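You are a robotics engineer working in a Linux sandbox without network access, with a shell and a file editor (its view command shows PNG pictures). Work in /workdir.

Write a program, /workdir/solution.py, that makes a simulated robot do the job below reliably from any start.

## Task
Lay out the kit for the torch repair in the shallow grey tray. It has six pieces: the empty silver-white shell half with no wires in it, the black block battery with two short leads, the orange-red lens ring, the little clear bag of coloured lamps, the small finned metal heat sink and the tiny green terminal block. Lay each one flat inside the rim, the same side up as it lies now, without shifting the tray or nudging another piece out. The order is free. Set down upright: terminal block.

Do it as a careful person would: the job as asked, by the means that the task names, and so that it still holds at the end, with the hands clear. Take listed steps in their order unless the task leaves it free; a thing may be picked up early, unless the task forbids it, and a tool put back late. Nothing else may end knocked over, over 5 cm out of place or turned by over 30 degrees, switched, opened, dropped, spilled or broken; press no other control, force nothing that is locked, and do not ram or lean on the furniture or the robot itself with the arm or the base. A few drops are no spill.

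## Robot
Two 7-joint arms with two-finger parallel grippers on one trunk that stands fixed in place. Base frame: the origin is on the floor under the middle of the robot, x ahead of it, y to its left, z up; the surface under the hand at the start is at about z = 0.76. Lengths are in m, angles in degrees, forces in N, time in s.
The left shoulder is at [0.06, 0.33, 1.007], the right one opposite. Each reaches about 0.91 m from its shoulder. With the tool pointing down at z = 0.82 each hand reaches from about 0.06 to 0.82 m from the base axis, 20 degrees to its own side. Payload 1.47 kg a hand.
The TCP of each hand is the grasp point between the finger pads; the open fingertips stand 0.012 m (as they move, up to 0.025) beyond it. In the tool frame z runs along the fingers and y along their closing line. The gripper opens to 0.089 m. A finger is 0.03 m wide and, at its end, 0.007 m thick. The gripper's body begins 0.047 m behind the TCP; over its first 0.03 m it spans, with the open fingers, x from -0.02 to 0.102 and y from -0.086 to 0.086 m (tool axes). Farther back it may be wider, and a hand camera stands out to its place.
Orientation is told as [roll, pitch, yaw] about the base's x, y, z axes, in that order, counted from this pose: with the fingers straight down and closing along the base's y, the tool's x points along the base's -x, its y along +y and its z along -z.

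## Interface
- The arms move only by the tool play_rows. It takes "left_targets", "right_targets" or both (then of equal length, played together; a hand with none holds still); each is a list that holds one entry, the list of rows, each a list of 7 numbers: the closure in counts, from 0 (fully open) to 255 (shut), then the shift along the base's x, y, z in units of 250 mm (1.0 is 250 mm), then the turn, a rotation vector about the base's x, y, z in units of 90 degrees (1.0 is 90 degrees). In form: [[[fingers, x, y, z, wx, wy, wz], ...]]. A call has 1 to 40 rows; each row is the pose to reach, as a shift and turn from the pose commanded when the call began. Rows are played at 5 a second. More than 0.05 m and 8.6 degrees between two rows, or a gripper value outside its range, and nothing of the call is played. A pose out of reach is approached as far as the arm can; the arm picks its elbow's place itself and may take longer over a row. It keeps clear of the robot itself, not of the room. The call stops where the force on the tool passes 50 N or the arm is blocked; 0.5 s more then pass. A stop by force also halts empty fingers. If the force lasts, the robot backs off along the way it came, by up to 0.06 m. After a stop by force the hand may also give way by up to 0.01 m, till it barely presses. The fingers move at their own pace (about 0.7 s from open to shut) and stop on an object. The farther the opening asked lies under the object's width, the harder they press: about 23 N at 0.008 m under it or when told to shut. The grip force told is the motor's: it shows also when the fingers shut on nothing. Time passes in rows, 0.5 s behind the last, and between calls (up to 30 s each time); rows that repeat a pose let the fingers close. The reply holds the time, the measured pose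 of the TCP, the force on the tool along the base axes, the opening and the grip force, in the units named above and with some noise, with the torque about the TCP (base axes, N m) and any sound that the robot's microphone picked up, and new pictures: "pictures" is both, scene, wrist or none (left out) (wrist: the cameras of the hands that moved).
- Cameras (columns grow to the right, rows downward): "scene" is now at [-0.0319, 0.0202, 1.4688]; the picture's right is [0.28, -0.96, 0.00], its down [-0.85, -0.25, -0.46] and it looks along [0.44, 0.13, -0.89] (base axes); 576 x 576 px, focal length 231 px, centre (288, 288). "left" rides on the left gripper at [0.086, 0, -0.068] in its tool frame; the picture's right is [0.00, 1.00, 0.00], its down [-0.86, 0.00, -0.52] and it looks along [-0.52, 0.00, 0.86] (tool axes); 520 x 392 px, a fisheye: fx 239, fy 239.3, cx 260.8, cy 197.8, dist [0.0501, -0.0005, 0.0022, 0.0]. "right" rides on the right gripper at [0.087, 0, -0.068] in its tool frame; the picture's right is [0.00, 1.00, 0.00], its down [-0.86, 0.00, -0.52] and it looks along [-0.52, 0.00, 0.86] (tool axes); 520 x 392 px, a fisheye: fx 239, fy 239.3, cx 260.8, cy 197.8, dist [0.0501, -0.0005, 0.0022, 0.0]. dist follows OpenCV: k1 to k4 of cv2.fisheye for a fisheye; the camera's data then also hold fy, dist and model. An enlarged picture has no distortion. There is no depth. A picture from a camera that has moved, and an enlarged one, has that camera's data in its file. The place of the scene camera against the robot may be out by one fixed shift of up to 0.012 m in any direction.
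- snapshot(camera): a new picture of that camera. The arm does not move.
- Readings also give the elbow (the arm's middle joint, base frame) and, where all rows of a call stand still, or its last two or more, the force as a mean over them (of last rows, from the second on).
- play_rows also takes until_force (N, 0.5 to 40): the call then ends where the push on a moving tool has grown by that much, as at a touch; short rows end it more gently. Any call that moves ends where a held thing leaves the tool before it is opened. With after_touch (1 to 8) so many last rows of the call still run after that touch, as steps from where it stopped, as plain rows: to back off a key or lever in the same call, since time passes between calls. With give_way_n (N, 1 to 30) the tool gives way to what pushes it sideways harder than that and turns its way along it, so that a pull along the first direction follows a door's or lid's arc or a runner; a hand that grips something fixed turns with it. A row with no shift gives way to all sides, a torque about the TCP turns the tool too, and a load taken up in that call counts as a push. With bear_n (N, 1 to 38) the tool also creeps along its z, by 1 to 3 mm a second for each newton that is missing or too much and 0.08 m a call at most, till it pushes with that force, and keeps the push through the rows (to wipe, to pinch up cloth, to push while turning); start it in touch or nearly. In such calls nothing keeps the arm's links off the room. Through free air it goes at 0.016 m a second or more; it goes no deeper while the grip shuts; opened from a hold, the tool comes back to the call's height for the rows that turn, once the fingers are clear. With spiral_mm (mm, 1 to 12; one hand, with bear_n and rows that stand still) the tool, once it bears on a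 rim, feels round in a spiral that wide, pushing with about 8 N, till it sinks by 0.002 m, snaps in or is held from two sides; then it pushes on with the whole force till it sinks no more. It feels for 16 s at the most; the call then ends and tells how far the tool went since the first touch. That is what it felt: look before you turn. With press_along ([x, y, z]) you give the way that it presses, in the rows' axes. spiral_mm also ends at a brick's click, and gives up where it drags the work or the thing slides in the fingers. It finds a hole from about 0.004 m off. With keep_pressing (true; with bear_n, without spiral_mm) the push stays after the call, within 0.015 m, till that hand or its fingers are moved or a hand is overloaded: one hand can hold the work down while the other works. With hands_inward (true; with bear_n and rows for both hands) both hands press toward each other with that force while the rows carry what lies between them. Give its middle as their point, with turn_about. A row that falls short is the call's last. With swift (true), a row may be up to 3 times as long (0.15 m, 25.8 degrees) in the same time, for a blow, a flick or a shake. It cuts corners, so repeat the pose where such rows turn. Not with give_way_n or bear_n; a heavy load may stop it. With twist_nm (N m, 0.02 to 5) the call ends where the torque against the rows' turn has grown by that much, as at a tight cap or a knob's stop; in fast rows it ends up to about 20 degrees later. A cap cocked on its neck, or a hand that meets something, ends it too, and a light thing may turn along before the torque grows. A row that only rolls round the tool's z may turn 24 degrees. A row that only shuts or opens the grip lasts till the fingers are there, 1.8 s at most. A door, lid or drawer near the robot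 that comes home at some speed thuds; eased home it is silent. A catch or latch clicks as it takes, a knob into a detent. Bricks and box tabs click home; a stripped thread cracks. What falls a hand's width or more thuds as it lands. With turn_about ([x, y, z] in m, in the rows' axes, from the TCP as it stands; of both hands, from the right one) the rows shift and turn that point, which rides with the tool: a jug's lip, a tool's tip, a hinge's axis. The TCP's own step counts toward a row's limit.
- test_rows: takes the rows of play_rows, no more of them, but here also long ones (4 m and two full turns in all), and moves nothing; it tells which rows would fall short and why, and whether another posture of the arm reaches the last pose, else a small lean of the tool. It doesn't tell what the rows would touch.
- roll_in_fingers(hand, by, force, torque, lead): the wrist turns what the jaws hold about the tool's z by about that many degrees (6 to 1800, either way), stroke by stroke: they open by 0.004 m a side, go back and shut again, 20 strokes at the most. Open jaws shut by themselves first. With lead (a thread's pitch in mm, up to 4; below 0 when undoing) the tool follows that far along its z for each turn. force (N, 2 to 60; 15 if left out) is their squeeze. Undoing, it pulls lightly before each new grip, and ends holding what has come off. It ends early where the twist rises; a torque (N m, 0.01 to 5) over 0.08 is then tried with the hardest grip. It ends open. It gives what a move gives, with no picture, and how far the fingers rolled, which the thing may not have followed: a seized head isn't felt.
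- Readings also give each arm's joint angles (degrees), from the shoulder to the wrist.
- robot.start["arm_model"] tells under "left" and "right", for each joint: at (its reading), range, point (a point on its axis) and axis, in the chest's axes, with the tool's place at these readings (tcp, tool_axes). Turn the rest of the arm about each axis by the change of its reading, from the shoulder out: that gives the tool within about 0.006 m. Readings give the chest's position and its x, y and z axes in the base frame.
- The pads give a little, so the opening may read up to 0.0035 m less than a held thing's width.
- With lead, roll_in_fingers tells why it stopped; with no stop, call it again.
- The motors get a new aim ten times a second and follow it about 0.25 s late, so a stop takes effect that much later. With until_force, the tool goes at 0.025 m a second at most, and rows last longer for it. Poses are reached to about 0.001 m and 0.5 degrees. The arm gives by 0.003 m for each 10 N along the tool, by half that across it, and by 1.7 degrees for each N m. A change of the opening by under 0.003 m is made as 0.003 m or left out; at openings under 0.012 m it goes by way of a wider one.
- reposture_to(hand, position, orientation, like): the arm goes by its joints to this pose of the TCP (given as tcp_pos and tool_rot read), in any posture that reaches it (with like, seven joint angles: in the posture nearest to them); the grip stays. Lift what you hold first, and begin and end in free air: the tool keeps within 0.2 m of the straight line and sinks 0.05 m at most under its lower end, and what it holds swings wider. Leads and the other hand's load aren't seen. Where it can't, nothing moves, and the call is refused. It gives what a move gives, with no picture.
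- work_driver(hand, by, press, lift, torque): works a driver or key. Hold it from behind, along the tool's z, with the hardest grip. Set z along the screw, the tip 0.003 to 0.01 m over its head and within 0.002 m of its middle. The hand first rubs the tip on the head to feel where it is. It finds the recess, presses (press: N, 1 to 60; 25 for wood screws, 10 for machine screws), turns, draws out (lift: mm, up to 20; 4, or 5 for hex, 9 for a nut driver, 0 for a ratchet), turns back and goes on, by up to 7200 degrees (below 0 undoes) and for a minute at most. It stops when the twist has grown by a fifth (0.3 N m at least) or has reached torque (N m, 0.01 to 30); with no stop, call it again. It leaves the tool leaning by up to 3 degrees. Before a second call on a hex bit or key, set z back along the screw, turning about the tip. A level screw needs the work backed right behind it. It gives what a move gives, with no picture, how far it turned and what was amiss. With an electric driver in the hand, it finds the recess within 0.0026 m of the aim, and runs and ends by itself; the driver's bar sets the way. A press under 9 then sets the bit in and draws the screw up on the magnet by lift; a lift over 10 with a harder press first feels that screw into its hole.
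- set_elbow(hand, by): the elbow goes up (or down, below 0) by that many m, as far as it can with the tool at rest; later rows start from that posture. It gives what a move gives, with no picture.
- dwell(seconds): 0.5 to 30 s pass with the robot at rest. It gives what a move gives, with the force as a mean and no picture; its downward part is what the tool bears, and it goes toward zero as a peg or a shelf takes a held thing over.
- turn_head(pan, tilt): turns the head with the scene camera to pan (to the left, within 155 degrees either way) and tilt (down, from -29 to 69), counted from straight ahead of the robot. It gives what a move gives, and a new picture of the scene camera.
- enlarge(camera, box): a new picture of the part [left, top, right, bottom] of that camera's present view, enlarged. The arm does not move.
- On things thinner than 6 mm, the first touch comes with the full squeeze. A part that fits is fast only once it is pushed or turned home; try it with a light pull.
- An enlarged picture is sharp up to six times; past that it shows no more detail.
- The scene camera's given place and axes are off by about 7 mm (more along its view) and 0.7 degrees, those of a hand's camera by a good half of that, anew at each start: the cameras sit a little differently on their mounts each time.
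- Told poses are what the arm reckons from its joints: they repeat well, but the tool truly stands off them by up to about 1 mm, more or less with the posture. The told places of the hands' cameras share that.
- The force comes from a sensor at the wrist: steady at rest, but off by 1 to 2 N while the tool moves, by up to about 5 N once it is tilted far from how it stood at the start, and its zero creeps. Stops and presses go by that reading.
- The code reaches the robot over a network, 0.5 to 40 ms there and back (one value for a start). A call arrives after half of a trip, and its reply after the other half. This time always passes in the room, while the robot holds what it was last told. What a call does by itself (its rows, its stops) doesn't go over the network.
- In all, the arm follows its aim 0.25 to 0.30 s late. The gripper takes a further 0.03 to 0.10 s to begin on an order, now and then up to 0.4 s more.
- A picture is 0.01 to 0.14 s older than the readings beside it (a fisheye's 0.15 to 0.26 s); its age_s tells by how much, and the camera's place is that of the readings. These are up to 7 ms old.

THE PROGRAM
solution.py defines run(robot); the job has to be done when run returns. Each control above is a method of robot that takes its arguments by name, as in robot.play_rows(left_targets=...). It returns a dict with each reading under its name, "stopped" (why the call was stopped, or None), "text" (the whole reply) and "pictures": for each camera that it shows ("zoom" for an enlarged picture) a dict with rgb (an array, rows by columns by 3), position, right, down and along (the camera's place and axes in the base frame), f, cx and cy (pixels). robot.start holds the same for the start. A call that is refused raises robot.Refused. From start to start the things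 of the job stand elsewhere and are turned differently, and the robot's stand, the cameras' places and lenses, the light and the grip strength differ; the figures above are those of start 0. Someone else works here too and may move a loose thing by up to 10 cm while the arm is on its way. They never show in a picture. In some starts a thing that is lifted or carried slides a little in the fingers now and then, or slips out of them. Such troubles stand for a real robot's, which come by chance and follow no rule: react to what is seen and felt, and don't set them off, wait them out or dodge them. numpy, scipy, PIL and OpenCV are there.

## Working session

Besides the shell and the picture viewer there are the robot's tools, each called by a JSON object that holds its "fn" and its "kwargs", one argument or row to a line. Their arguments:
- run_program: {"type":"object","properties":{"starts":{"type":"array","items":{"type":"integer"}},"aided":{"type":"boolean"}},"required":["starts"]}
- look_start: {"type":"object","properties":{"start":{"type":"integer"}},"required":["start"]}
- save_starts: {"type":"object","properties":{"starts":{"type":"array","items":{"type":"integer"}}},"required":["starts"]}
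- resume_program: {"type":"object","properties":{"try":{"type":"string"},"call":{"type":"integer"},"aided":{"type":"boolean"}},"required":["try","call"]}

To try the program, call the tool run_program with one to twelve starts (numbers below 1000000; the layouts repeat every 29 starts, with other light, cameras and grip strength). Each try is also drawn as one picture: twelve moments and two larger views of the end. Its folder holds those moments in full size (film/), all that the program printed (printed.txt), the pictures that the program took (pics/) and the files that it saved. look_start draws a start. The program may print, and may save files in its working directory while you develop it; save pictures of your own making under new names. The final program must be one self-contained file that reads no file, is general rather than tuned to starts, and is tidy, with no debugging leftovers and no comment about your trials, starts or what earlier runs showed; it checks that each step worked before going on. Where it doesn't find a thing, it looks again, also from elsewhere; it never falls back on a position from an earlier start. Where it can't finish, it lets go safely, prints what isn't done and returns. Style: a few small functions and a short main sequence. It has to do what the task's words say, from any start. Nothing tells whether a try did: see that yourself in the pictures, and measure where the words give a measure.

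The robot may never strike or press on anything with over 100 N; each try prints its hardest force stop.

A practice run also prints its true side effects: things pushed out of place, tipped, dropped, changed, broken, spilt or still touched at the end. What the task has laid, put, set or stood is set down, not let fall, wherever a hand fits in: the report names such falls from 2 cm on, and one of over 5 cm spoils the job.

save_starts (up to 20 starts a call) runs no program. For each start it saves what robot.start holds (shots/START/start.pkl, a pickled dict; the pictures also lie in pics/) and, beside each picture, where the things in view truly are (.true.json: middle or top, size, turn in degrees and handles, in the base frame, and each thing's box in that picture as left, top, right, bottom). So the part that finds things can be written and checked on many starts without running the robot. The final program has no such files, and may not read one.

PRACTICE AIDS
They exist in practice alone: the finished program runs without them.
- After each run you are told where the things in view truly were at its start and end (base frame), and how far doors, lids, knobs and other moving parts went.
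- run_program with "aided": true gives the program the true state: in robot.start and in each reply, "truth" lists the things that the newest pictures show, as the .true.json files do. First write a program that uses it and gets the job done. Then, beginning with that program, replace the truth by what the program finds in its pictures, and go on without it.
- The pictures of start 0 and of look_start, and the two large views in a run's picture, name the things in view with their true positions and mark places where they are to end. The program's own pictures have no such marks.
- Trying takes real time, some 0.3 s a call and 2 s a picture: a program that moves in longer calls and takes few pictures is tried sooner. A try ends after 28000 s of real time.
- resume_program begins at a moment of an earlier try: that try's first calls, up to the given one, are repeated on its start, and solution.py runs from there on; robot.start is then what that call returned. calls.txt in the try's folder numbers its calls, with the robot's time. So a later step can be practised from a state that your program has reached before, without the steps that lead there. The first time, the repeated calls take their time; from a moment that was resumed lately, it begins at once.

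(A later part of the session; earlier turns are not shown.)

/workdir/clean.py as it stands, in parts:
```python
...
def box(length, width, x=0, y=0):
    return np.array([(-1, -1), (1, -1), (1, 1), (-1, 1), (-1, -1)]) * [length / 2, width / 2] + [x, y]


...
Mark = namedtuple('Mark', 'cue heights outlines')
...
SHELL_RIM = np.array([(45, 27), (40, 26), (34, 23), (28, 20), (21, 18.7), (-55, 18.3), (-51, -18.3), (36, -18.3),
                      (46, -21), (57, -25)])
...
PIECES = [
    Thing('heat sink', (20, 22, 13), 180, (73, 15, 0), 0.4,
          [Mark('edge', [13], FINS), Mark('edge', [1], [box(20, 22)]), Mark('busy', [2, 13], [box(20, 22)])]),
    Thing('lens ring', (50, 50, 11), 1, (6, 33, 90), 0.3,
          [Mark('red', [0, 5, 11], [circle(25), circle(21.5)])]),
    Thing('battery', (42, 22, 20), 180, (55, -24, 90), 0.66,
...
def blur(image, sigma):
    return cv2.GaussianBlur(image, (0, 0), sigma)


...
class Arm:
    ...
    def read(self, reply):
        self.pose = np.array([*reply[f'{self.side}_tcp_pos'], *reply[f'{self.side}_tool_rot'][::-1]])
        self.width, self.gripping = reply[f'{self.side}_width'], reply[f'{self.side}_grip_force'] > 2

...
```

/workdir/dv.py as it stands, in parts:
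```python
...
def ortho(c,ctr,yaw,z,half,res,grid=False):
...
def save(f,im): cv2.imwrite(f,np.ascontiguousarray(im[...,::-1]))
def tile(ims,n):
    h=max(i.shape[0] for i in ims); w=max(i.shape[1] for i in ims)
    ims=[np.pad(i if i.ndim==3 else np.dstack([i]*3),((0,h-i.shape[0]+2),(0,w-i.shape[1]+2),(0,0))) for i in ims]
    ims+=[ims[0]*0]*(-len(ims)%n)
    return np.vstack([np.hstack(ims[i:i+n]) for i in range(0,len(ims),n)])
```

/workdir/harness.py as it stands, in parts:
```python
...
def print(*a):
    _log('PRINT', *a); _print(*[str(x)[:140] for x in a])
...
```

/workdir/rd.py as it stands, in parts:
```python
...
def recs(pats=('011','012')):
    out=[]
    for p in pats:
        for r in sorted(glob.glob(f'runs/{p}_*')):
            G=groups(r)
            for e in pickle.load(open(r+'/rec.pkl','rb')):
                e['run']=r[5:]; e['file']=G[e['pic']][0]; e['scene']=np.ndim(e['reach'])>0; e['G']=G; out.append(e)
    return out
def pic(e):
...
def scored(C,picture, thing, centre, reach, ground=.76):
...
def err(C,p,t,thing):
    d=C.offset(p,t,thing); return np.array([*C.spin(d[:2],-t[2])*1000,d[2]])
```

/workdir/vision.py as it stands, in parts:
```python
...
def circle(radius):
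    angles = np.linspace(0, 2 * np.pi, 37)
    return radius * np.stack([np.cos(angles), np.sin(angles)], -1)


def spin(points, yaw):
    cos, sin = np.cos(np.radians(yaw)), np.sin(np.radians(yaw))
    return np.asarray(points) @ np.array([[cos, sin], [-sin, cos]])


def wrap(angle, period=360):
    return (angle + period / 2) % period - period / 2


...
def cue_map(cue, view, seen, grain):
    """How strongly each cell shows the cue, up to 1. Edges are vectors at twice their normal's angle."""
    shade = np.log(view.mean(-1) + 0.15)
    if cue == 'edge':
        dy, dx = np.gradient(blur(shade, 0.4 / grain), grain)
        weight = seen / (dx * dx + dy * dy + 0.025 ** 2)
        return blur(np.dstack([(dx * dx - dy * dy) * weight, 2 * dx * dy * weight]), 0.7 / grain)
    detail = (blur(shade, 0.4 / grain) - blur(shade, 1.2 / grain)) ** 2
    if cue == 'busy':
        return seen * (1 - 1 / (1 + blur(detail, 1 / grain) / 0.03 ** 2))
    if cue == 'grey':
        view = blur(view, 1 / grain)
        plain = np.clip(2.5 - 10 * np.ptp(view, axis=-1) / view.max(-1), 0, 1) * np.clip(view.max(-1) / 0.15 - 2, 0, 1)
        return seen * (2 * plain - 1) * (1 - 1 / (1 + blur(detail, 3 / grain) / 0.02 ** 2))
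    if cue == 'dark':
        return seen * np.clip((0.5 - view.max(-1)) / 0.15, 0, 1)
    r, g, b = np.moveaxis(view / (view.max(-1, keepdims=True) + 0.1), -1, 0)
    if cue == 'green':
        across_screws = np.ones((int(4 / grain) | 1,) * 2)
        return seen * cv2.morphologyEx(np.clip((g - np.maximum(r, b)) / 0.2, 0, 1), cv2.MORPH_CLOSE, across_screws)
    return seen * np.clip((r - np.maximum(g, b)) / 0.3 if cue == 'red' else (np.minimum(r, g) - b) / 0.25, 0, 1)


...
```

```bash
cd /workdir && cat motion.py
```

```text
def bench_picture(robot):
    """The whole bench as the scene camera sees it, pieced together from enlargements."""
    camera = robot.turn_head(pan=0, tilt=58)['pictures']['scene']
    corners = np.array(project(camera, [(*corner, TABLE) for corner in BENCH_MIDDLE + box(*2.1 * BENCH_REACH)]))
    size, tile = len(camera['rgb']), 96
    low, high = np.maximum(corners.min(1), 0), np.minimum(corners.max(1), size)
    counts = np.ceil((high - low) / tile).astype(int)
    first = np.clip((low + high - counts * tile) / 2, 0, size - counts * tile).astype(int)
    lefts, tops = (range(start, start + count * tile, tile) for start, count in zip(first, counts))
    tiles = [[robot.enlarge(camera='scene', box=[left, top, left + tile, top + tile])['pictures']['zoom']
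              for left in lefts] for top in tops]
    return dict(tiles[0][0], rgb=np.vstack([np.hstack([part['rgb'] for part in row]) for row in tiles]))


# ---------------------------------------------------------------- the hand's shape

def tool_rotation(angles):
    return Rotation.from_euler('ZYX', angles, degrees=True) * Rotation.from_rotvec([0, np.pi, 0])


def finger_reach(opening):
    """How far the fingertips stand beyond the TCP."""
    return np.sqrt(0.055 ** 2 - (opening / 2 - 0.0085) ** 2) - 0.0295


def pose_over(place, z, lean, opening, back=0):
    """The pose that has the pads about the place and the lowest fingertip corner at z, drawn back along the tool."""
    turn = tool_rotation([place[2], *lean]).as_matrix()
    pads = turn @ [-0.009 * np.clip(lean[0] / 15, -1, 1), 0, finger_reach(opening)]
    drop = np.abs(turn[2]) @ [0.015, opening / 2 + 0.007, finger_reach(opening)]
    return np.array([*([*(place[:2] - pads[:2]), z + drop] - back * turn[:, 2]), place[2], *lean])


def camera_error(picture, pose, opening):
    """How far a hand camera sits from its told place, along its own axes, judged by the dark open fingers."""
    inner, end = 500 * opening, 1000 * finger_reach(opening) - 1.5
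    sides = [((15, inner + 1.5, end), (15, inner + 5.5, end), (0, 0, 0.7)),
             ((12, inner, end), (-12, inner, end), (0, -0.7, 0)),
             ((-15, inner, end - 4), (-15, inner, end - 25), (0, -0.7, 0)),
             ((15, inner + 7, end - 3), (15, inner + 7, end - 9), (0, 0.7, 0))]
    outside, inside = (pose[:3] + tool_rotation(pose[3:]).apply(np.vstack(
        [(np.linspace(a, b, 8) + way * np.array(normal)) * [1, finger, 1] / 1000
         for a, b, normal in sides for finger in (1, -1)])) for way in (1, -1))
    shade = picture['rgb'].mean(-1, dtype='f4')
    shade = np.minimum(shade, np.float32(np.percentile(shade, 75)))
    error = np.zeros(3)
    for step, count in (0.001, 13), (0.0002, 7):
        errors = error + np.array(list(product(range(-count, count + 1), repeat=3))) * [step, step, 1.5 * step]
        shifts = (errors @ axes(picture))[:, None]
        light, dark = (sample(shade, *project(picture, points - shifts)) for points in (outside, inside))
        error = errors[(light - dark).mean(1).argmax()]
    return error


# ---------------------------------------------------------------- moving

class Setback(Exception):
    """A step did not work out."""


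class Arm:
    def __init__(self, robot, side):
        self.robot, self.side, self.sign = robot, side, 1 if side == 'left' else -1
        self.shoulder = np.array([0.06, 0.33 * self.sign])
        self.opening, self.parked = OPEN, False
        self.read(robot.start)
        self.camera_error = camera_error(robot.start['pictures'][side], self.pose, self.width)

    def read(self, reply):
        self.pose = np.array([*reply[f'{self.side}_tcp_pos'], *reply[f'{self.side}_tool_rot'][::-1]])
        self.width, self.gripping = reply[f'{self.side}_width'], reply[f'{self.side}_grip_force'] > 2

    def polar(self, pose):
        """The pose about the shoulder: distance, bearing, z, twist of the wrist (0 to 360), pitch, roll."""
        x, y = pose[:2] - self.shoulder
        bearing = np.degrees(np.arctan2(y, x))
        return np.array([np.hypot(x, y), bearing, pose[2], self.sign * (pose[3] - bearing) % 360, *pose[4:]])

    def cartesian(self, distance, bearing, z, twist, pitch, roll):
        return np.array([*(self.shoulder + spin([distance, 0], bearing)), z, bearing + self.sign * twist, pitch, roll])

    def strain(self, pose):
        """How awkward a pose near the table is: the wrist too near or far, or twisted too much."""
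        wrist = pose[:3] - tool_rotation(pose[3:]).apply([0, 0, 0.28])
        distance, _, _, twist, _, _ = self.polar(np.array([*wrist, *pose[3:]]))
        return 1000 * max(0.24 - distance, distance - 0.65, 0) + 30 * distance + max(abs(twist - 180) - 110, 0)

    def path(self, poses, step, turn):
        """Poses at most a step and a turn apart that curve round the shoulder."""
        corners, path = [self.polar(pose) for pose in (self.pose, *poses)], []
        for a, b in zip(corners, corners[1:]):
            out, swing, up, twist, pitch, roll = b - a
            length = np.linalg.norm([out, np.radians(swing) * max(a[0], b[0]), up])
            count = int(max(length / step, np.linalg.norm([swing + self.sign * twist, pitch, roll]) / turn)) + 1
            path += [self.cartesian(*polar) for polar in np.linspace(a, b, count + 1)[1:]]
        return path

    def rows(self, path):
        closure, back = 255 * (1 - self.opening / OPEN), tool_rotation(self.pose[3:]).inv()
        rows = [[closure, *(pose[:3] - self.pose[:3]) / 0.25,
                 *(tool_rotation(pose[3:]) * back).as_rotvec(degrees=True) / 90] for pose in path]
        return {f'{self.side}_targets': [np.array(rows).tolist()]}

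    def reaches(self, *poses):
        return 'every row is in reach' in self.robot.test_rows(**self.rows(self.path(poses, 0.15, 45)))['text']

    def play(self, pose, step=0.03, **options):
        """Moves toward the pose and tells why it was stopped, if it was."""
        path = self.path([pose], step, 7.5)
        for first in range(0, len(path), 22):
            reply = self.robot.play_rows(**self.rows(path[first:first + 22]), **options)
            self.read(reply)
            if reply['stopped']:
                return reply['stopped']

    def move(self, pose, step=0.03):
        stopped = self.play(pose, step)
        if stopped or np.linalg.norm(self.pose[:3] - pose[:3]) > 0.005 or abs(wrap(self.pose[3] - pose[3])) > 4:
            raise Setback(stopped or 'the arm fell short')

    def feel_down(self, pose):
        """Lowers the hand until it touches something or is a little below the pose; tells how far above it is."""
        self.play(raised(pose, -0.004), 0.004, until_force=3)
        return self.pose[2] - pose[2]

    def set_fingers(self, opening):
        self.opening = min(opening, OPEN)
        self.play(self.pose)

    def let_go(self):
        if self.gripping:
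            self.set_fingers(self.width + 0.007)
        self.play(raised(self.pose, 0.04), 0.012)

    def swing(self, pose):
        """Rises, opens the hand and goes by the joints to a high pose, ending with the elbow up."""
        if self.pose[2] < HIGH - 0.02:
            self.move(raised(self.pose, HIGH - 0.01 - self.pose[2]))
        if self.opening < OPEN:
            self.set_fingers(OPEN)
        _, bearing, _, twist, pitch, roll = self.polar(pose).tolist()
        try:
            self.read(self.robot.reposture_to(
                hand=self.side, position=pose[:3].tolist(), orientation=[roll, pitch, float(wrap(pose[3]))],
                like=[-self.sign * bearing, -18, 0, 124, 0, 75, twist - 176]))
        except self.robot.Refused as refusal:
            raise Setback(refusal) from None
        self.parked = False

    def park(self):
        if not self.parked:
            self.swing(self.cartesian(0.36, 48 * self.sign, 1.05, 102, 0, 0))
            self.parked = True

    def view(self, spot, span):
        """An enlarged picture of the table within a span of the spot."""
        self.robot.dwell(seconds=0.5)
        camera = self.robot.snapshot(camera=self.side)['pictures'][self.side]
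        rim = np.array(project(camera, [(*point, TABLE + 0.01) for point in spot[:2] + circle(span)]))
        size = np.array(camera['rgb'].shape[1::-1])
        half = int(np.clip(np.ptp(rim, axis=1).max() / 2, 60, size.min() / 2 - 10))
        u, v = np.clip((rim.min(1) + rim.max(1)) / 2, half, size - half).astype(int).tolist()
        picture = self.robot.enlarge(camera=self.side, box=[u - half, v - half, u + half, v + half])['pictures']['zoom']
        return dict(picture, position=picture['position'] + self.camera_error @ axes(picture))

    def look_for(self, thing, spot, reach, ground=TABLE, share=1.0):
        places = locate(self.view(spot, reach + radius(thing) / 1000 + 0.01), thing, spot, reach, ground, share)
        if not places:
            raise Setback(f'the {thing.name} is not where it was expected')
        return places[0]


def raised(pose, height):
    return pose + [0, 0, height, 0, 0, 0]


# ---------------------------------------------------------------- picking and placing

Plan = namedtuple('Plan', 'cost arm start goal lean')


def offset(place, origin, thing):
    """From the origin to the place, turning no farther than the thing's grasp needs."""
    return np.array([*(place[:2] - origin[:2]), wrap(place[2] - origin[2], min(thing.symmetry, 180))])


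def slot(piece, tray):
    return tray + [*spin(piece.slot[:2], tray[2]) / 1000, piece.slot[2]]


def plans(arms, piece, place, goal):
    """Ways to take the piece from its place to the goal, easiest first. The pitch stays all the way."""
    width, found = piece.size[1] / 1000, []
    turns = range(0, 360, 180 if piece.symmetry >= 180 else 15)
    rolls = [roll for roll in (0, -6, 6, -12, 12) if np.radians(abs(roll)) * (width + 0.007) < 0.005]
    for arm, turn, flip, pitch, roll in product(arms, turns, (0, 180), range(-15, 35, 5), rolls):
        start, end = place + [0, 0, turn], goal + [0, 0, flip]
        pick, put = pose_over(start, TABLE, (pitch, roll), width), pose_over(end, TABLE, (pitch, 0), width)
        twist = abs(arm.polar(pick)[3] - arm.polar(put)[3])
        cost = arm.strain(pick) + arm.strain(put) + twist / 20 + abs(pitch) / 2 + 1.5 * abs(roll)
        found.append(Plan(cost, arm, start, end, (pitch, roll)))
    return sorted(found, key=lambda plan: plan.cost)


def check_grip(arm, piece):
    if not arm.gripping or abs(arm.width - piece.size[1] / 1000) > 0.006:
        raise Setback(f'the {piece.name} is not in the fingers')


def grasp(piece, plan, ground):
    arm, (_, width, height) = plan.arm, np.array(piece.size) / 1000
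    arm.set_fingers(width + 0.014)
    arm.feel_down(pose_over(plan.start, ground + height + 0.012, plan.lean, arm.opening))
    arm.look_for(piece, plan.start, 0.008, ground, share=0.7)
    gap = arm.feel_down(pose_over(plan.start, ground, plan.lean, arm.opening))
    if gap > 0.004:
        raise Setback(f'the fingers do not get down beside the {piece.name}')
    arm.move(pose_over(plan.start, ground + gap + 0.001, plan.lean, width))
    arm.set_fingers(width - 0.008)
    check_grip(arm, piece)


def carry(piece, plan, start, goal, ground):
    """Takes the held piece low over the bench and lowers it; tells whether it came down to the ground."""
    arm, width, lean = plan.arm, piece.size[1] / 1000, (plan.lean[0], 0)
    z = TABLE + (0.048 if max(start[0], goal[0]) > 0.5 or piece.size[0] > 100 else 0.04)
    for place, step in (start, 0.012), (goal, 0.025):
        arm.move(pose_over(place, z, lean, width), step)
        check_grip(arm, piece)
    gap = arm.feel_down(pose_over(goal, ground, lean, width))
    check_grip(arm, piece)
    return gap < 0.011


class Job:
    """Keeps track of the tray, of the pieces laid in it and of where the others were last seen."""

    def __init__(self, robot):
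        self.robot, self.arms = robot, [Arm(robot, 'left'), Arm(robot, 'right')]
        self.tray, self.laid, self.hints = None, set(), {}

    def park(self, but=None):
        for arm in self.arms:
            if arm is not but:
                arm.park()

    def scan(self, things):
        self.park()
        picture = bench_picture(self.robot)
        for thing in things:
            self.hints[thing.name] = locate(picture, thing, BENCH_MIDDLE, BENCH_REACH, share=0.9)

    def overlook(self, spot, twist=180):
        """Brings a hand high over the spot, leaning where that is far, and returns its arm."""
        arm = min(self.arms, key=lambda arm: np.linalg.norm(spot[:2] - arm.shoulder) + 0.2 * arm.parked)
        distance, bearing, *_ = arm.polar(np.array([*spot[:2], 0, 0]))
        lean = spin([-np.clip(150 * (distance - 0.55), 0, 35), 0], -arm.sign * twist) * [1, -1]
        self.park(but=arm)
        arm.swing(pose_over([*spot[:2], bearing + arm.sign * twist], TABLE, lean, OPEN, back=0.18))
        return arm

    def spots(self, thing):
        yield from self.hints[thing.name]
        self.scan([thing])
        yield from self.hints[thing.name]
        yield from np.array(SEARCH_SPOTS)

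    def find(self, thing):
        for spot in self.spots(thing):
            with suppress(Setback):
                place = self.overlook(spot).look_for(thing, spot, 0.115)
                self.hints[thing.name] = [place]
                return place
        raise Setback(f'the {thing.name} is nowhere to be seen')

    def measure_tray(self):
        """Sights the tray from two opposite sides, so that the camera's errors cancel."""
        rough = self.find(TRAY)
        rough = rough if self.tray is None else self.tray + offset(rough, self.tray, TRAY)
        sights = [self.overlook(rough, twist).look_for(TRAY, rough, 0.02) for twist in (90, 270)]
        self.tray = rough + np.mean([offset(sight, rough, TRAY) for sight in sights], 0)

    def choose_layout(self):
        """Of the two ways to turn the layout in the tray, takes the one that suits the arms."""
        def cost(tray):
            return sum(plans(self.arms, piece, place, slot(piece, tray))[0].cost
                       for piece in PIECES for place in self.hints[piece.name][:1])
        self.tray = min(self.tray, self.tray + [0, 0, 180], key=cost)

    def ground(self, place):
        return TRAY_FLOOR if all(np.abs(spin(place[:2] - self.tray[:2], -self.tray[2])) < [0.1, 0.075]) else TABLE

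    def get_ready(self, piece, place):
        """Brings a hand high over the piece, on the easiest plan that the arm can follow to its end."""
        width = piece.size[1] / 1000
        for plan in plans(self.arms, piece, place, slot(piece, self.tray))[:12]:
            level = plan.lean[0], 0
            self.park(but=plan.arm)
            with suppress(Setback):
                plan.arm.swing(pose_over(plan.start, TABLE, plan.lean, OPEN, back=0.18))
                if plan.arm.reaches(pose_over(plan.start, TABLE, plan.lean, width),
                                    pose_over(plan.start, TABLE + 0.045, level, width),
                                    pose_over(plan.goal, TABLE + 0.045, level, width),
                                    pose_over(plan.goal, TABLE, level, width)):
                    return plan
        raise Setback(f'the {piece.name} is out of reach')

    def close_in(self, piece):
        """Hovers over the piece until it shows right under the hand, and returns the plan for it."""
        place = self.find(piece)
        for _ in range(3):
            plan = self.get_ready(piece, place)
            plan.arm.move(pose_over(plan.start, TABLE + 0.048, plan.lean, OPEN))
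            place = plan.arm.look_for(piece, place, 0.02, self.ground(place), share=0.9)
            error = offset(place, plan.start, piece)
            if all(np.abs(error) < [0.012, 0.012, 15]):
                return plan._replace(start=plan.start + error)
        raise Setback(f'the {piece.name} shows somewhere else at each look')

    def fetch(self, piece):
        plan = self.close_in(piece)
        ground = self.ground(plan.start)
        grasp(piece, plan, ground)
        try:
            if carry(piece, plan, plan.start, plan.goal, TRAY_FLOOR):
                self.laid.add(piece.name)
            else:
                print(f'Something is in the way of the {piece.name} in the tray; putting it back.')
                carry(piece, plan, plan.goal, plan.start, ground)
        finally:
            self.hints[piece.name].insert(0, plan.arm.pose[:2])
        plan.arm.let_go()

    def inspect(self):
        """Checks from above that the tray is where it was and that each laid piece is at its slot."""
        picture = self.overlook(self.tray).view(self.tray, 0.15)
        if not any(np.linalg.norm((place - self.tray)[:2]) < 0.01 for place in locate(picture, TRAY, self.tray, 0.02)):
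            self.measure_tray()
            picture = self.overlook(self.tray).view(self.tray, 0.15)
        for piece in PIECES:
            if piece.name in self.laid and not locate(picture, piece, slot(piece, self.tray), 0.01, TRAY_FLOOR, 0.55):
                print(f'The {piece.name} is not at its place in the tray.')
                self.laid.remove(piece.name)

    def recover(self):
        """Sets down whatever is still held and draws the hands off."""
        for arm in self.arms:
            if arm.gripping:
                arm.feel_down(raised(arm.pose, TABLE - arm.pose[2]))
            if arm.pose[2] < HIGH - 0.05:
                arm.let_go()

    def lay_out(self):
        tries = {piece.name: 0 for piece in PIECES}
        while wanted := [piece for piece in PIECES if piece.name not in self.laid and tries[piece.name] < TRIES]:
            tries[wanted[0].name] += 1
            try:
                self.fetch(wanted[0])
                self.inspect()
            except Setback as setback:
                print(f'Setback with the {wanted[0].name}: {setback}')
                self.recover()


def run(robot):
    job = Job(robot)
    try:
        job.scan([TRAY, *PIECES])
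        job.measure_tray()
        job.choose_layout()
        job.lay_out()
    except (Setback, robot.Refused) as trouble:
        print(f'Stopped: {trouble}')
        job.recover()
    with suppress(Setback):
        job.park()
    missing = [piece.name for piece in PIECES if piece.name not in job.laid]
    print(f'Not laid in the tray: {", ".join(missing)}.' if missing else 'All six pieces lie in the tray.')
```

```bash
cd /workdir && cat harness.py mk.sh sm.py st.py pv.py rd.py e2.py; ls runs
```

```text
# ================= dev harness
import pickle, time, traceback
_TN = {'parts tray': 'tray', 'upper torch shell': 'shell half', 'lens ring': 'lens ring', 'small parts bag': 'bag of lamps', 'torch battery': 'battery', 'used heat sink': 'heat sink', 'terminal block': 'terminal block'}
_T, _L, _REC, _N = {}, [], [], [0, 0]
def _log(*a):
    _L.append(' '.join(map(str, a)))
def _true(name):
    t = _T.get(name)
    if t is None: return None
    o = {'battery': (-.008, -.0095), 'shell half': (0, -.00195)}.get(name, (0, 0))
    return np.array([*(np.array(t['centre'][:2]) + spin(o, t['yaw'])), t['yaw'] + (90 if name in ('bag of lamps', 'heat sink') else 0)])
class _Proxy:
    def __init__(s, r): s.r = r; s.start = r.start; s.Refused = r.Refused; s.note(r.start)
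    def note(s, r):
        if r.get('pictures'): _N[1] += 1
        for t in r.get('truth', []):
            if t['name'] in _TN and 'centre' in t and 'size' in t: _T[_TN[t['name']]] = t
    def __getattr__(s, n):
        def f(**k):
            _N[0] += 1
            try: r = getattr(s.r, n)(**k)
            except s.r.Refused as e: _log(_N[0], n, 'REFUSED', e, k if n != 'play_rows' else ''); raise
            s.note(r)
            h = k.get('hand') or ('left' if 'left_targets' in k else 'right')
            if n in ('play_rows', 'reposture_to'):
                _log(_N[0], n[:4], h[0], len(k.get(h + '_targets', [[]])[0]), 'F' if 'until_force' in k else '', r[h + '_tcp_pos'], r[h + '_tool_rot'], r[h + '_width'], r[h + '_grip_force'], r[h + '_contact_force'], np.round(r[h + '_joint angles']).astype(int).tolist(), r['time_s'], (r['stopped'] or '')[:90], *[l for l in r['text'].split('\n') if 'sound' in l or 'heard' in l])
            if n == 'test_rows' and 'every row is in reach' not in r['text']: _log(_N[0], 'TEST', r['text'][:300])
            return r
        return f
_locate, _matches, _ready, _fetch = locate, matches, Job.get_ready, Job.fetch
_S = []
def matches(*a):
    m = _matches(*a)
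    if a[-1] == 1: _S.extend(m)
    return m
def locate(picture, thing, centre, reach, ground=TABLE, share=1.0):
    _S.clear(); t0 = time.process_time()
    out = _locate(picture, thing, centre, reach, ground, share)
    t = _true(thing.name); S = sorted(_S, key=lambda m: -m[0])
    def err(p):
        if t is None: return np.round(p, 3).tolist()
        d = offset(p, t, thing); return np.round([*spin(d[:2], -t[2]) * 1000, d[2]], 1).tolist()
    _log('   LOC', f'pic{_N[1] - 1}', thing.name, reach, 'need %.2f' % (share * thing.least_score), [('%.2f' % s, err(p)) for s, p in S], '%.1fs' % (time.process_time() - t0))
    _REC.append(dict(pic=_N[1] - 1, cam={k: v for k, v in picture.items() if k != 'rgb'}, name=thing.name, centre=centre, reach=reach, ground=ground, share=share, found=S, true=t, truth=dict(_T)))
    return out
def _r(self, piece, place):
    p = _ready(self, piece, place); _log('   PLAN', piece.name, '%.0f' % p.cost, p.arm.side, p.start.round(3), p.goal.round(3), p.lean); return p
def _f(self, piece):
    t = _true('tray')
    _log('== FETCH', piece.name, 'tray', self.tray.round(4), 'err', None if t is None else (offset(self.tray, t, TRAY) * [1000, 1000, 1]).round(1))
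    _JOB[:] = [self]
    _fetch(self, piece)
_JOB = []
Job.get_ready, Job.fetch = _r, _f
_run, _print = run, print
def print(*a):
    _log('PRINT', *a); _print(*[str(x)[:140] for x in a])
def run(robot):
    np.set_printoptions(suppress=True)
    try: _run(_Proxy(robot))
    except Exception: _log(traceback.format_exc()); raise
    finally:
        t = _true('tray')
        if _JOB and t is not None:
            t = _JOB[0].tray + offset(t, _JOB[0].tray, TRAY)
            for p in PIECES:
                q = _true(p.name)
                if q is not None:
                    d = offset(q, slot(p, t), p); _log('END', p.name, np.round([*spin(d[:2], -t[2]) * 1000, d[2]], 1), 'tilt', _T[p.name]['tilt'], _T[p.name]['foot_top_z'])
        open('log.txt', 'w').write('\n'.join(_L) + '\n'); pickle.dump(_REC, open('rec.pkl', 'wb'))
#!/bin/sh
cd /workdir; cat vision.py motion.py > clean.py
if [ "$1" = clean ]; then cp clean.py solution.py; else cat clean.py harness.py $1 > solution.py; fi
python3 -m pyflakes clean.py 2>/dev/null; python3 -c "import solution"; wc -l clean.py
import sys,glob,re,pickle,collections,numpy as np
runs=[r for p in sys.argv[1:] for r in sorted(glob.glob(f'runs/{p}*'),key=lambda s:int(s.split('start')[1]))]
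for r in runs:
    L=open(r+'/log.txt').read().split('\n')
    ends=[l for l in L if l.startswith('END')]
    e=[[float(x) for x in re.search(r'\[(.*?)\]',l).group(1).split()] for l in ends]
    tilt=[l.split('tilt')[1].split()[0] for l in ends]
    te=[l.split('err')[1] for l in L if l.startswith('== FETCH') and 'None' not in l]
    print(r[5:],'maxerr',np.abs(e).max(0) if e else None,'tilt',''.join(tilt),'tray',te[-1] if te else None,'plans',[(l.split('[')[0].split()[-2:][0]+l.split('[')[0].split()[-1][0]+l[l.rfind('('):].replace(' ','').replace('(0,0)','')) for l in L if 'PLAN' in l])
    for l in L:
        if (l.startswith('PRINT') and 'All six' not in l) or 'REFUSED' in l or 'TEST' in l or 'Trace' in l or 'sound' in l or 'heard' in l: print('     ',l[:200])
from rd import *; import clean as C, collections, sys
R=recs(sys.argv[1:]); TH={t.name:t for t in [C.TRAY]+C.PIECES}; D=collections.defaultdict(list); F=collections.defaultdict(list)
for e in R:
    if e['true'] is None: continue
    k=(e['name'],'scene' if e['scene'] else str(e['reach'])+('t' if e['ground']>.761 else ''))
    tol=.04 if e['scene'] else .014
    good=[(s,p) for s,p in e['found'] if np.hypot(*(p-e['true'])[:2])<tol]
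    if good: D[k].append((good[0][0],*err(C,good[0][1],e['true'],TH[e['name']]),e['run']+':'+str(e['pic'])))
    F[k]+=[(s,e['run']+':'+str(e['pic'])) for s,p in e['found'] if np.hypot(*(p-e['true'])[:2])>tol+.02]
for k in sorted(D):
    a=np.array([d[:4] for d in D[k]]); f=max(F[k],default=(0,''))
    print('%-15s %-6s n%3d'%(*k,len(a)),'true',np.percentile(a[:,0],[0,10,50]).round(2),D[k][a[:,0].argmin()][4],'false %.2f %s'%f,'maxerr',np.abs(a[:,1:]).max(0).round(1),'sd',a[:,1:].std(0).round(1))
import sys,glob,os,cv2,numpy as np
from dv import tile
def groups(run):
    g={}
    for f in sorted(glob.glob(run+'/pics/*.png')): g.setdefault(os.path.basename(f).split('_')[0],[]).append(f)
    return [g[k] for k in sorted(g,key=int)]
if __name__=='__main__':
    ims=[]
    for a in sys.argv[1:]:
        r,ns=a.split(':'); G=groups('runs/'+r)
        for n in ns.split(','):
            im=cv2.resize(cv2.imread(G[int(n)][0]),(520,520)); cv2.putText(im,r+':'+n,(5,15),0,.5,(0,255,255),1); ims.append(im)
    cv2.imwrite('v/p.png',tile(ims,min(3,len(ims))))
import glob,pickle,cv2,numpy as np
from pv import groups
def recs(pats=('011','012')):
    out=[]
    for p in pats:
        for r in sorted(glob.glob(f'runs/{p}_*')):
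            G=groups(r)
            for e in pickle.load(open(r+'/rec.pkl','rb')):
                e['run']=r[5:]; e['file']=G[e['pic']][0]; e['scene']=np.ndim(e['reach'])>0; e['G']=G; out.append(e)
    return out
def pic(e):
    if e['scene']:
        import json
        fs=[]; k=e['pic']
        while e['G'][k][0].endswith('zoom.png'): fs.insert(0,e['G'][k][0]); k-=1
        js=[json.load(open(f[:-4]+'.json')) for f in fs]; n=sum(abs(j['cy']-js[0]['cy'])<1 for j in js)
        ims=[cv2.imread(f)[...,::-1] for f in fs]
        return dict(e['cam'],rgb=np.vstack([np.hstack(ims[i:i+n]) for i in range(0,len(ims),n)]))
    return dict(e['cam'],rgb=cv2.imread(e['file'])[...,::-1].copy())
def scored(C,picture, thing, centre, reach, ground=.76):
    t=thing._replace(least_score=0); S=[]; m=C.matches
    def w(*a):
        r=m(*a)
        if a[-1]==1: S.extend(r)
        return r
    C.matches=w
    try: C.locate(picture,t,centre,reach,ground)
    finally: C.matches=m
    return sorted(S,key=lambda s:-s[0])
def err(C,p,t,thing):
    d=C.offset(p,t,thing); return np.array([*C.spin(d[:2],-t[2])*1000,d[2]])
from rd import *; import clean as C; from dv import ortho,tile,save
R=recs(); S=C.PIECES[4]
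pos=[e for e in R if e['name']==S.name and not e['scene'] and e['reach']==.115 and np.hypot(*(e['true'][:2]-e['centre'][:2]))<.1]
neg=[e for e in R if e['name']=='lens ring' and not e['scene'] and e['reach']==.115]
ims=[ortho(pic(e),e['true'],e['true'][2],.778,.07,.0005)[60:220] for e in pos[:10]]
for e in neg[:10]:
    P=pic(e); c=e['true'][:2]+[-.055,.051]; s,p=scored(C,P,S,c,.03)[0]; print(e['run'],round(s,2),(p-[*c,0]).round(3))
    ims.append(ortho(P,c,219,.778,.07,.0005)[60:220])
save('v/p.png',tile(ims,5))
002_start1
004_start0
005_start0
006_start0
007_start0
008_start1
008_start10
008_start11
008_start12
008_start2
008_start3
008_start4
008_start5
008_start6
008_start7
008_start8
008_start9
009_start1
009_start11
009_start12
009_start13
009_start14
009_start2
009_start5
009_start8
010_start15
010_start16
010_start17
010_start18
010_start19
010_start20
010_start21
010_start22
010_start23
010_start24
010_start25
010_start26
011_start0
011_start2
012_start1
012_start10
012_start11
012_start13
012_start24
012_start3
012_start4
012_start5
012_start6
012_start7
012_start8
012_start9
013_start9
014_start9
```

```bash
cd /workdir && ./mk.sh && python3 e2.py
```

```text
557 clean.py
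011_start0 0.57 [ 2.00000e-03 -1.00000e-03  2.18838e+02]
011_start2 0.52 [ 5.00000e-03 -5.00000e-03  2.17246e+02]
012_start1 0.54 [1.00000e-03 0.00000e+00 2.19634e+02]
012_start10 0.53 [3.00000e-03 1.00000e-03 2.19634e+02]
012_start11 0.53 [ 5.00000e-03 -1.00000e-03  2.19634e+02]
012_start13 0.54 [1.00000e-03 0.00000e+00 2.18042e+02]
012_start24 0.53 [ 2.00000e-03 -3.00000e-03  2.19634e+02]
012_start3 0.53 [ 1.00000e-03 -1.00000e-03  2.19634e+02]
012_start4 0.51 [ 4.00000e-03 -2.00000e-03  2.16451e+02]
012_start5 0.53 [ 4.00000e-03 -1.00000e-03  2.19634e+02]
```

View /workdir/v/p.png

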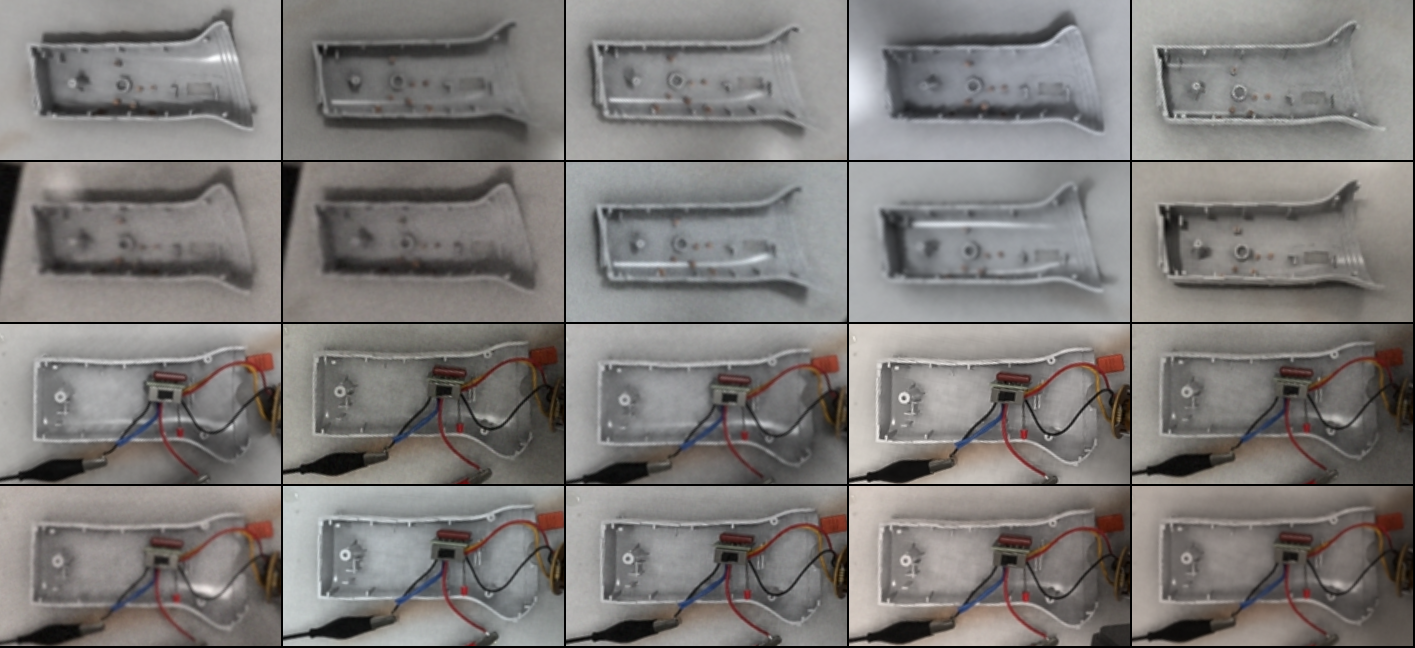

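```bash
cd /workdir && nproc && cat > e3.py <<'EOF'
from rd import *; import clean as C, sys, collections
from multiprocessing import Pool
cv2.setNumThreads(1)
R=recs(); S=C.PIECES[4]
cm0=C.cue_map
def variant(v):
    def cm(cue,view,seen,grain):
        if cue not in('grey','plain'): return cm0(cue,view,seen,grain)
        shade=np.log(view.mean(-1)+.15)
        detail=(C.blur(shade,.4/grain)-C.blur(shade,1.2/grain))**2
        view=C.blur(view,1/grain)
        plain=np.clip(2.5-10*np.ptp(view,axis=-1)/view.max(-1),0,1)*np.clip(view.max(-1)/.15-2,0,1)
        col=np.clip(v['a']-v['b']*np.ptp(view,axis=-1)/(view.max(-1)+v['c']),0,1)
        k=np.ones((int(v['er']/grain)|1,)*2)
        col=cv2.erode(col,k)
        busy=(1-1/(1+C.blur(detail,3/grain)/.02**2))
        if v['mode']==0: return seen*(2*np.minimum(plain,col)-1)*busy
        if v['mode']==1: return seen*(2*col-1)*busy
        if v['mode']==2: return seen*(2*col-1)*np.clip(view.max(-1)/.15-2,0,1)
    return cm
V={'base':dict(a=9,b=0,c=0,er=1,mode=0),
 'A':dict(a=2.5,b=10,c=.1,er=8,mode=0),
 'B':dict(a=3,b=10,c=.1,er=12,mode=0),
 'C':dict(a=2.5,b=10,c=.2,er=12,mode=1),
 'D':dict(a=2.5,b=10,c=.2,er=12,mode=2),
}
items=[('pos',e) for e in R if e['name']==S.name and e['true'] is not None]+[('neg',e) for e in R if e['name']=='lens ring' and not e['scene'] and e['reach']>=.02 and e['ground']<.761]
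def job(i):
    kind,e=items[i]; P=pic(e); out={}
    for n,v in V.items():
        C.cue_map=variant(v)
        if kind=='pos':
            f=scored(C,P,S,e['centre'],e['reach'],e['ground'])
            tol=.04 if e['scene'] else .014
            g=[(s,*err(C,p,e['true'],S)) for s,p in f if np.hypot(*(p-e['true'])[:2])<tol]
            b=[s for s,p in f if np.hypot(*(p-e['true'])[:2])>tol+.02]
            out[n]=(g[0] if g else None,max(b,default=0))
        else:
            f=scored(C,P,S,e['true'][:2]+[-.055,.051],.03); out[n]=(None,f[0][0] if f else 0)
    return (kind,'scene' if e['scene'] else str(e['reach'])+('t' if e['ground']>.761 else '')),out
if __name__=='__main__':
    res=Pool().map(job,range(len(items)),1)
    for k in sorted({r[0] for r in res}):
        for n in V:
            g=np.array([r[1][n][0] for r in res if r[0]==k and r[1][n][0]]); b=[r[1][n][1] for r in res if r[0]==k]
            print(k,n,len(g),'/',len(b),'true',np.percentile(g[:,0],[0,10,50]).round(2) if len(g) else '','false %.2f'%max(b),'maxerr',np.abs(g[:,1:]).max(0).round(1) if len(g) else '')
EOF
time python3 e3.py
```

```text
2
('neg', '0.02') base 0 / 14 true  false 0.42 maxerr 
('neg', '0.02') A 0 / 14 true  false 0.32 maxerr 
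('neg', '0.02') B 0 / 14 true  false 0.29 maxerr 
('neg', '0.02') C 0 / 14 true  false 0.42 maxerr 
('neg', '0.02') D 0 / 14 true  false 0.47 maxerr 
('neg', '0.115') base 0 / 15 true  false 0.57 maxerr 
('neg', '0.115') A 0 / 15 true  false 0.41 maxerr 
('neg', '0.115') B 0 / 15 true  false 0.38 maxerr 
('neg', '0.115') C 0 / 15 true  false 0.38 maxerr 
('neg', '0.115') D 0 / 15 true  false 0.54 maxerr 
('pos', '0.008') base 15 / 15 true [0.52 0.53 0.59] false 0.00 maxerr [9.5 6.7 5.5]
('pos', '0.008') A 15 / 15 true [0.52 0.52 0.58] false 0.00 maxerr [9.5 6.8 5.5]
('pos', '0.008') B 15 / 15 true [0.52 0.52 0.59] false 0.00 maxerr [9.5 6.7 5.5]
('pos', '0.008') C 15 / 15 true [0.64 0.64 0.67] false 0.00 maxerr [9.5 3.7 6. ]
('pos', '0.008') D 15 / 15 true [0.66 0.68 0.72] false 0.00 maxerr [5.3 4.2 5.2]
('pos', '0.01t') base 33 / 33 true [0.61 0.71 0.77] false 0.00 maxerr [6.9 3.3 1.8]
('pos', '0.01t') A 33 / 33 true [0.61 0.71 0.76] false 0.00 maxerr [6.9 3.3 1.8]
('pos', '0.01t') B 33 / 33 true [0.61 0.71 0.77] false 0.00 maxerr [6.9 3.3 1.8]
('pos', '0.01t') C 33 / 33 true [0.67 0.71 0.77] false 0.00 maxerr [6.9 3.3 2. ]
('pos', '0.01t') D 33 / 33 true [0.8  0.83 0.87] false 0.00 maxerr [6.9 3.3 1.5]
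('pos', '0.02') base 15 / 17 true [0.56 0.56 0.68] false 0.40 maxerr [8.  2.1 4.2]
('pos', '0.02') A 15 / 17 true [0.56 0.56 0.66] false 0.28 maxerr [8.  2.1 4.2]
('pos', '0.02') B 15 / 17 true [0.56 0.56 0.67] false 0.27 maxerr [8.  2.1 4.2]
('pos', '0.02') C 15 / 17 true [0.67 0.67 0.72] false 0.47 maxerr [8.  1.5 3.6]
('pos', '0.02') D 15 / 17 true [0.71 0.72 0.79] false 0.50 maxerr [8.  2.  4.2]
('pos', '0.115') base 15 / 18 true [0.62 0.64 0.67] false 0.60 maxerr [3.6 9.4 3.4]
('pos', '0.115') A 15 / 18 true [0.62 0.64 0.67] false 0.47 maxerr [3.6 9.4 3.4]
('pos', '0.115') B 15 / 18 true [0.62 0.64 0.67] false 0.47 maxerr [3.6 9.4 3.4]
('pos', '0.115') C 15 / 18 true [0.64 0.66 0.71] false 0.58 maxerr [3.6 9.4 2. ]
('pos', '0.115') D 15 / 18 true [0.82 0.83 0.85] false 0.69 maxerr [3.6 9.4 2. ]
('pos', 'scene') base 15 / 15 true [0.46 0.54 0.7 ] false 0.56 maxerr [31.2 24.   5.6]
('pos', 'scene') A 15 / 15 true [0.45 0.51 0.69] false 0.51 maxerr [31.2 26.7  5.6]
('pos', 'scene') B 15 / 15 true [0.46 0.52 0.69] false 0.51 maxerr [31.2 26.7  5.6]
('pos', 'scene') C 13 / 15 true [0.59 0.63 0.7 ] false 0.74 maxerr [25.3 26.7  2.9]
('pos', 'scene') D 11 / 15 true [0.72 0.73 0.76] false 0.74 maxerr [25.2 21.   2.9]
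real	4m14.347s
user	8m22.522s
sys	0m1.585s
```

```bash
cd /workdir && python3 - <<'EOF'
s=open('e3.py').read()
a=s.index("V={"); b=s.index("items=")
s=s[:a]+'''B=dict(a=3,b=10,c=.1,er=12,mode=0)
V={'B':dict(B,box=(90,30,-10)),'E':dict(B,box=(70,22,0)),'F':dict(B,box=(64,26,-3)),'G':dict(B,box=(70,30,0)),'H':dict(B,box=(70,30,0),end=1)}
S0=S
def shell(v):
    m=[C.Mark('edge',[18],[C.SHELL_RIM]+[C.SHELL_RIM[5:7]+[1.5,0]]*v.get('end',0)),C.Mark('grey',[18],[C.box(*v['box'])])]
    return S0._replace(marks=m)
'''+s[b:]
s=s.replace("C.cue_map=variant(v)","C.cue_map=variant(v); S=shell(v)").replace("and e['true'] is not None]","and e['true'] is not None and not e['scene'] and (e['ground']<.761 or e['pic']%3==0)]")
s=s.replace("if len(g) else '')\n","if len(g) else '',np.abs(g[:,1]).round().astype(int).tolist() if len(g) else '')\n")
open('e4.py','w').write(s)
EOF
time python3 e4.py
```

```text
('neg', '0.02') B 0 / 14 true  false 0.29 maxerr  
('neg', '0.02') E 0 / 14 true  false 0.35 maxerr  
('neg', '0.02') F 0 / 14 true  false 0.31 maxerr  
('neg', '0.02') G 0 / 14 true  false 0.30 maxerr  
('neg', '0.02') H 0 / 14 true  false 0.30 maxerr  
('neg', '0.115') B 0 / 15 true  false 0.38 maxerr  
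('neg', '0.115') E 0 / 15 true  false 0.41 maxerr  
('neg', '0.115') F 0 / 15 true  false 0.42 maxerr  
('neg', '0.115') G 0 / 15 true  false 0.41 maxerr  
('neg', '0.115') H 0 / 15 true  false 0.39 maxerr  
('pos', '0.008') B 15 / 15 true [0.52 0.52 0.59] false 0.00 maxerr [9.5 6.7 5.5] [1, 1, 10, 4, 3, 1, 1, 0, 1, 5, 1, 3, 1, 1, 1]
('pos', '0.008') E 15 / 15 true [0.52 0.55 0.6 ] false 0.00 maxerr [3.8 3.7 6. ] [2, 1, 4, 1, 4, 1, 1, 0, 3, 1, 1, 3, 0, 3, 2]
('pos', '0.008') F 15 / 15 true [0.51 0.51 0.61] false 0.00 maxerr [3.8 6.6 6. ] [2, 1, 1, 4, 3, 0, 1, 1, 3, 1, 1, 3, 0, 3, 0]
('pos', '0.008') G 15 / 15 true [0.51 0.51 0.58] false 0.00 maxerr [5.3 6.6 5.2] [2, 1, 5, 4, 3, 0, 1, 1, 3, 1, 1, 3, 1, 3, 3]
('pos', '0.008') H 15 / 15 true [0.5  0.53 0.57] false 0.00 maxerr [5.2 6.7 5.2] [1, 2, 5, 2, 5, 0, 1, 0, 2, 1, 2, 3, 0, 3, 2]
('pos', '0.01t') B 13 / 13 true [0.62 0.68 0.77] false 0.00 maxerr [6.7 2.9 1.8] [1, 3, 1, 2, 3, 0, 2, 7, 1, 1, 5, 1, 1]
('pos', '0.01t') E 13 / 13 true [0.63 0.64 0.73] false 0.00 maxerr [8.8 3.1 1.8] [2, 3, 4, 2, 3, 1, 2, 7, 0, 1, 9, 1, 1]
('pos', '0.01t') F 13 / 13 true [0.64 0.65 0.74] false 0.00 maxerr [8.8 2.9 2. ] [1, 1, 4, 2, 3, 1, 2, 7, 1, 1, 9, 0, 1]
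('pos', '0.01t') G 13 / 13 true [0.66 0.66 0.76] false 0.00 maxerr [8.8 2.9 2. ] [1, 3, 4, 2, 3, 1, 2, 7, 1, 1, 9, 0, 1]
('pos', '0.01t') H 12 / 13 true [0.66 0.69 0.75] false 0.00 maxerr [9.8 3.4 1.3] [2, 3, 6, 3, 3, 2, 10, 1, 1, 10, 1, 1]
('pos', '0.02') B 15 / 17 true [0.56 0.56 0.67] false 0.27 maxerr [8.  2.1 4.2] [1, 0, 0, 3, 8, 1, 1, 0, 4, 0, 1, 3, 2, 4, 0]
('pos', '0.02') E 14 / 17 true [0.59 0.6  0.66] false 0.24 maxerr [8.5 2.  4.2] [0, 0, 1, 3, 9, 2, 2, 0, 1, 0, 0, 3, 1, 0]
('pos', '0.02') F 15 / 17 true [0.55 0.58 0.66] false 0.29 maxerr [8.5 6.9 5.9] [1, 0, 1, 4, 9, 3, 3, 0, 1, 0, 0, 3, 2, 1, 0]
('pos', '0.02') G 13 / 17 true [0.54 0.56 0.66] false 0.26 maxerr [3.8 6.9 5.9] [1, 0, 1, 4, 3, 3, 0, 2, 0, 1, 3, 1, 0]
('pos', '0.02') H 14 / 17 true [0.54 0.56 0.64] false 0.24 maxerr [8.7 6.5 5.9] [1, 1, 5, 2, 9, 1, 1, 0, 2, 0, 1, 3, 1, 2]
('pos', '0.115') B 15 / 18 true [0.62 0.64 0.67] false 0.47 maxerr [3.6 9.4 3.4] [1, 2, 1, 2, 2, 0, 0, 2, 0, 1, 1, 4, 3, 1, 2]
('pos', '0.115') E 15 / 18 true [0.58 0.59 0.65] false 0.44 maxerr [3.6 9.5 4.2] [1, 3, 2, 2, 4, 0, 0, 3, 0, 1, 1, 4, 1, 1, 2]
('pos', '0.115') F 15 / 18 true [0.61 0.62 0.67] false 0.47 maxerr [3.7 9.3 2. ] [1, 2, 1, 1, 4, 0, 0, 2, 0, 1, 1, 4, 3, 1, 2]
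('pos', '0.115') G 15 / 18 true [0.61 0.62 0.68] false 0.46 maxerr [3.6 9.4 3.4] [0, 2, 1, 2, 2, 0, 0, 2, 0, 1, 1, 4, 3, 1, 2]
('pos', '0.115') H 15 / 18 true [0.61 0.62 0.67] false 0.47 maxerr [3.7 9.4 3.4] [0, 3, 2, 1, 4, 1, 0, 3, 0, 2, 1, 3, 2, 0, 3]
real	1m48.472s
user	3m33.828s
sys	0m0.861s
```

```bash
cd /workdir && python3 - <<'EOF'
s=open('vision.py').read()
old=s[s.index("    if cue == 'grey':"):s.index("    if cue == 'dark':")]
new='''    if cue == 'grey':
        view = blur(view, 1 / grain)
        tint = cv2.dilate(np.ptp(view, axis=-1) / (view.max(-1) + 0.1), np.ones((int(12 / grain) | 1,) * 2))
        plain = np.clip(3 - 10 * tint, 0, 1) * np.clip(view.max(-1) / 0.15 - 2, 0, 1)
        return seen * (2 * plain - 1) * (1 - 1 / (1 + blur(detail, 3 / grain) / 0.02 ** 2))
'''
open('vision.py','w').write(s.replace(old,new))
EOF
./mk.sh; cat dv.py | head -40; cat > e5.py <<'EOF'
from rd import *; import clean as C; from dv import ortho,tile,save
R=recs(); S=C.PIECES[4]
pos=[e for e in R if e['name']==S.name and e['true'] is not None and not e['scene'] and e['reach']==.02 and np.hypot(*(e['true'][:2]-e['centre'][:2]))<.03]
ims=[]
for e in pos:
    P=pic(e); s,p=scored(C,P,S,e['centre'],.02,e['ground'])[0]; d=err(C,p,e['true'],S)
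    im=ortho(P,e['true'],e['true'][2],e['ground']+.018,.07,.0004)[75:275].copy()
    pts=C.spin(C.SHELL_RIM,wrap:=C.wrap(p[2]-e['true'][2]))+d[:2]
    for q in pts: cv2.circle(im,(int(175+q[0]/.4),int(100-q[1]/.4)),2,(255,0,0),-1)
    cv2.putText(im,'%s:%d %.2f %s'%(e['run'][4:],e['pic'],s,d.round(0)),(2,12),0,.4,(255,255,0),1); ims.append(im)
save('v/p.png',tile(ims,4))
EOF
python3 e5.py
```

```text
558 clean.py
import numpy as np, cv2, json, glob, pickle
def load(f):
    c=json.load(open(f[:-4]+'.json')); c={k:(np.array(v) if isinstance(v,list) else v) for k,v in c.items()}
    c['rgb']=cv2.imread(f)[...,::-1].copy(); return c
def proj(c,p):
    d=np.asarray(p)-c['position']; x,y,z=d@c['right'],d@c['down'],d@c['along']
    if c.get('model')=='fisheye':
        r=np.hypot(x,y)+1e-12; t=np.arctan2(r,z); k=c['dist']; td=t*(1+k[0]*t**2+k[1]*t**4+k[2]*t**6)
        return c['cx']+c['f']*td*x/r, c['cy']+c['fy']*td*y/r
    return c['cx']+c['f']*x/z, c['cy']+c['f']*y/z
def ortho(c,ctr,yaw,z,half,res,grid=False):
    n=int(round(half/res)); a=np.arange(-n,n+1)*res
    U,V=np.meshgrid(a,-a); cs,sn=np.cos(np.radians(yaw)),np.sin(np.radians(yaw))
    P=np.stack([ctr[0]+U*cs-V*sn,ctr[1]+U*sn+V*cs,np.full_like(U,z)],-1)
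    u,v=proj(c,P)
    im=cv2.remap(c['rgb'],(u-.5).astype('f4'),(v-.5).astype('f4'),cv2.INTER_LINEAR)
    if grid:
        for k in np.arange(-0.2,0.2,0.01):
            for l in np.arange(-0.2,0.2,0.01):
                cv2.circle(im,(int(round(n+k/res)),int(round(n+l/res))),2 if abs(k)<1e-6 or abs(l)<1e-6 else 1,(0,255,255),-1)
    return im
def save(f,im): cv2.imwrite(f,np.ascontiguousarray(im[...,::-1]))
def tile(ims,n):
    h=max(i.shape[0] for i in ims); w=max(i.shape[1] for i in ims)
    ims=[np.pad(i if i.ndim==3 else np.dstack([i]*3),((0,h-i.shape[0]+2),(0,w-i.shape[1]+2),(0,0))) for i in ims]
    ims+=[ims[0]*0]*(-len(ims)%n)
    return np.vstack([np.hstack(ims[i:i+n]) for i in range(0,len(ims),n)])
```

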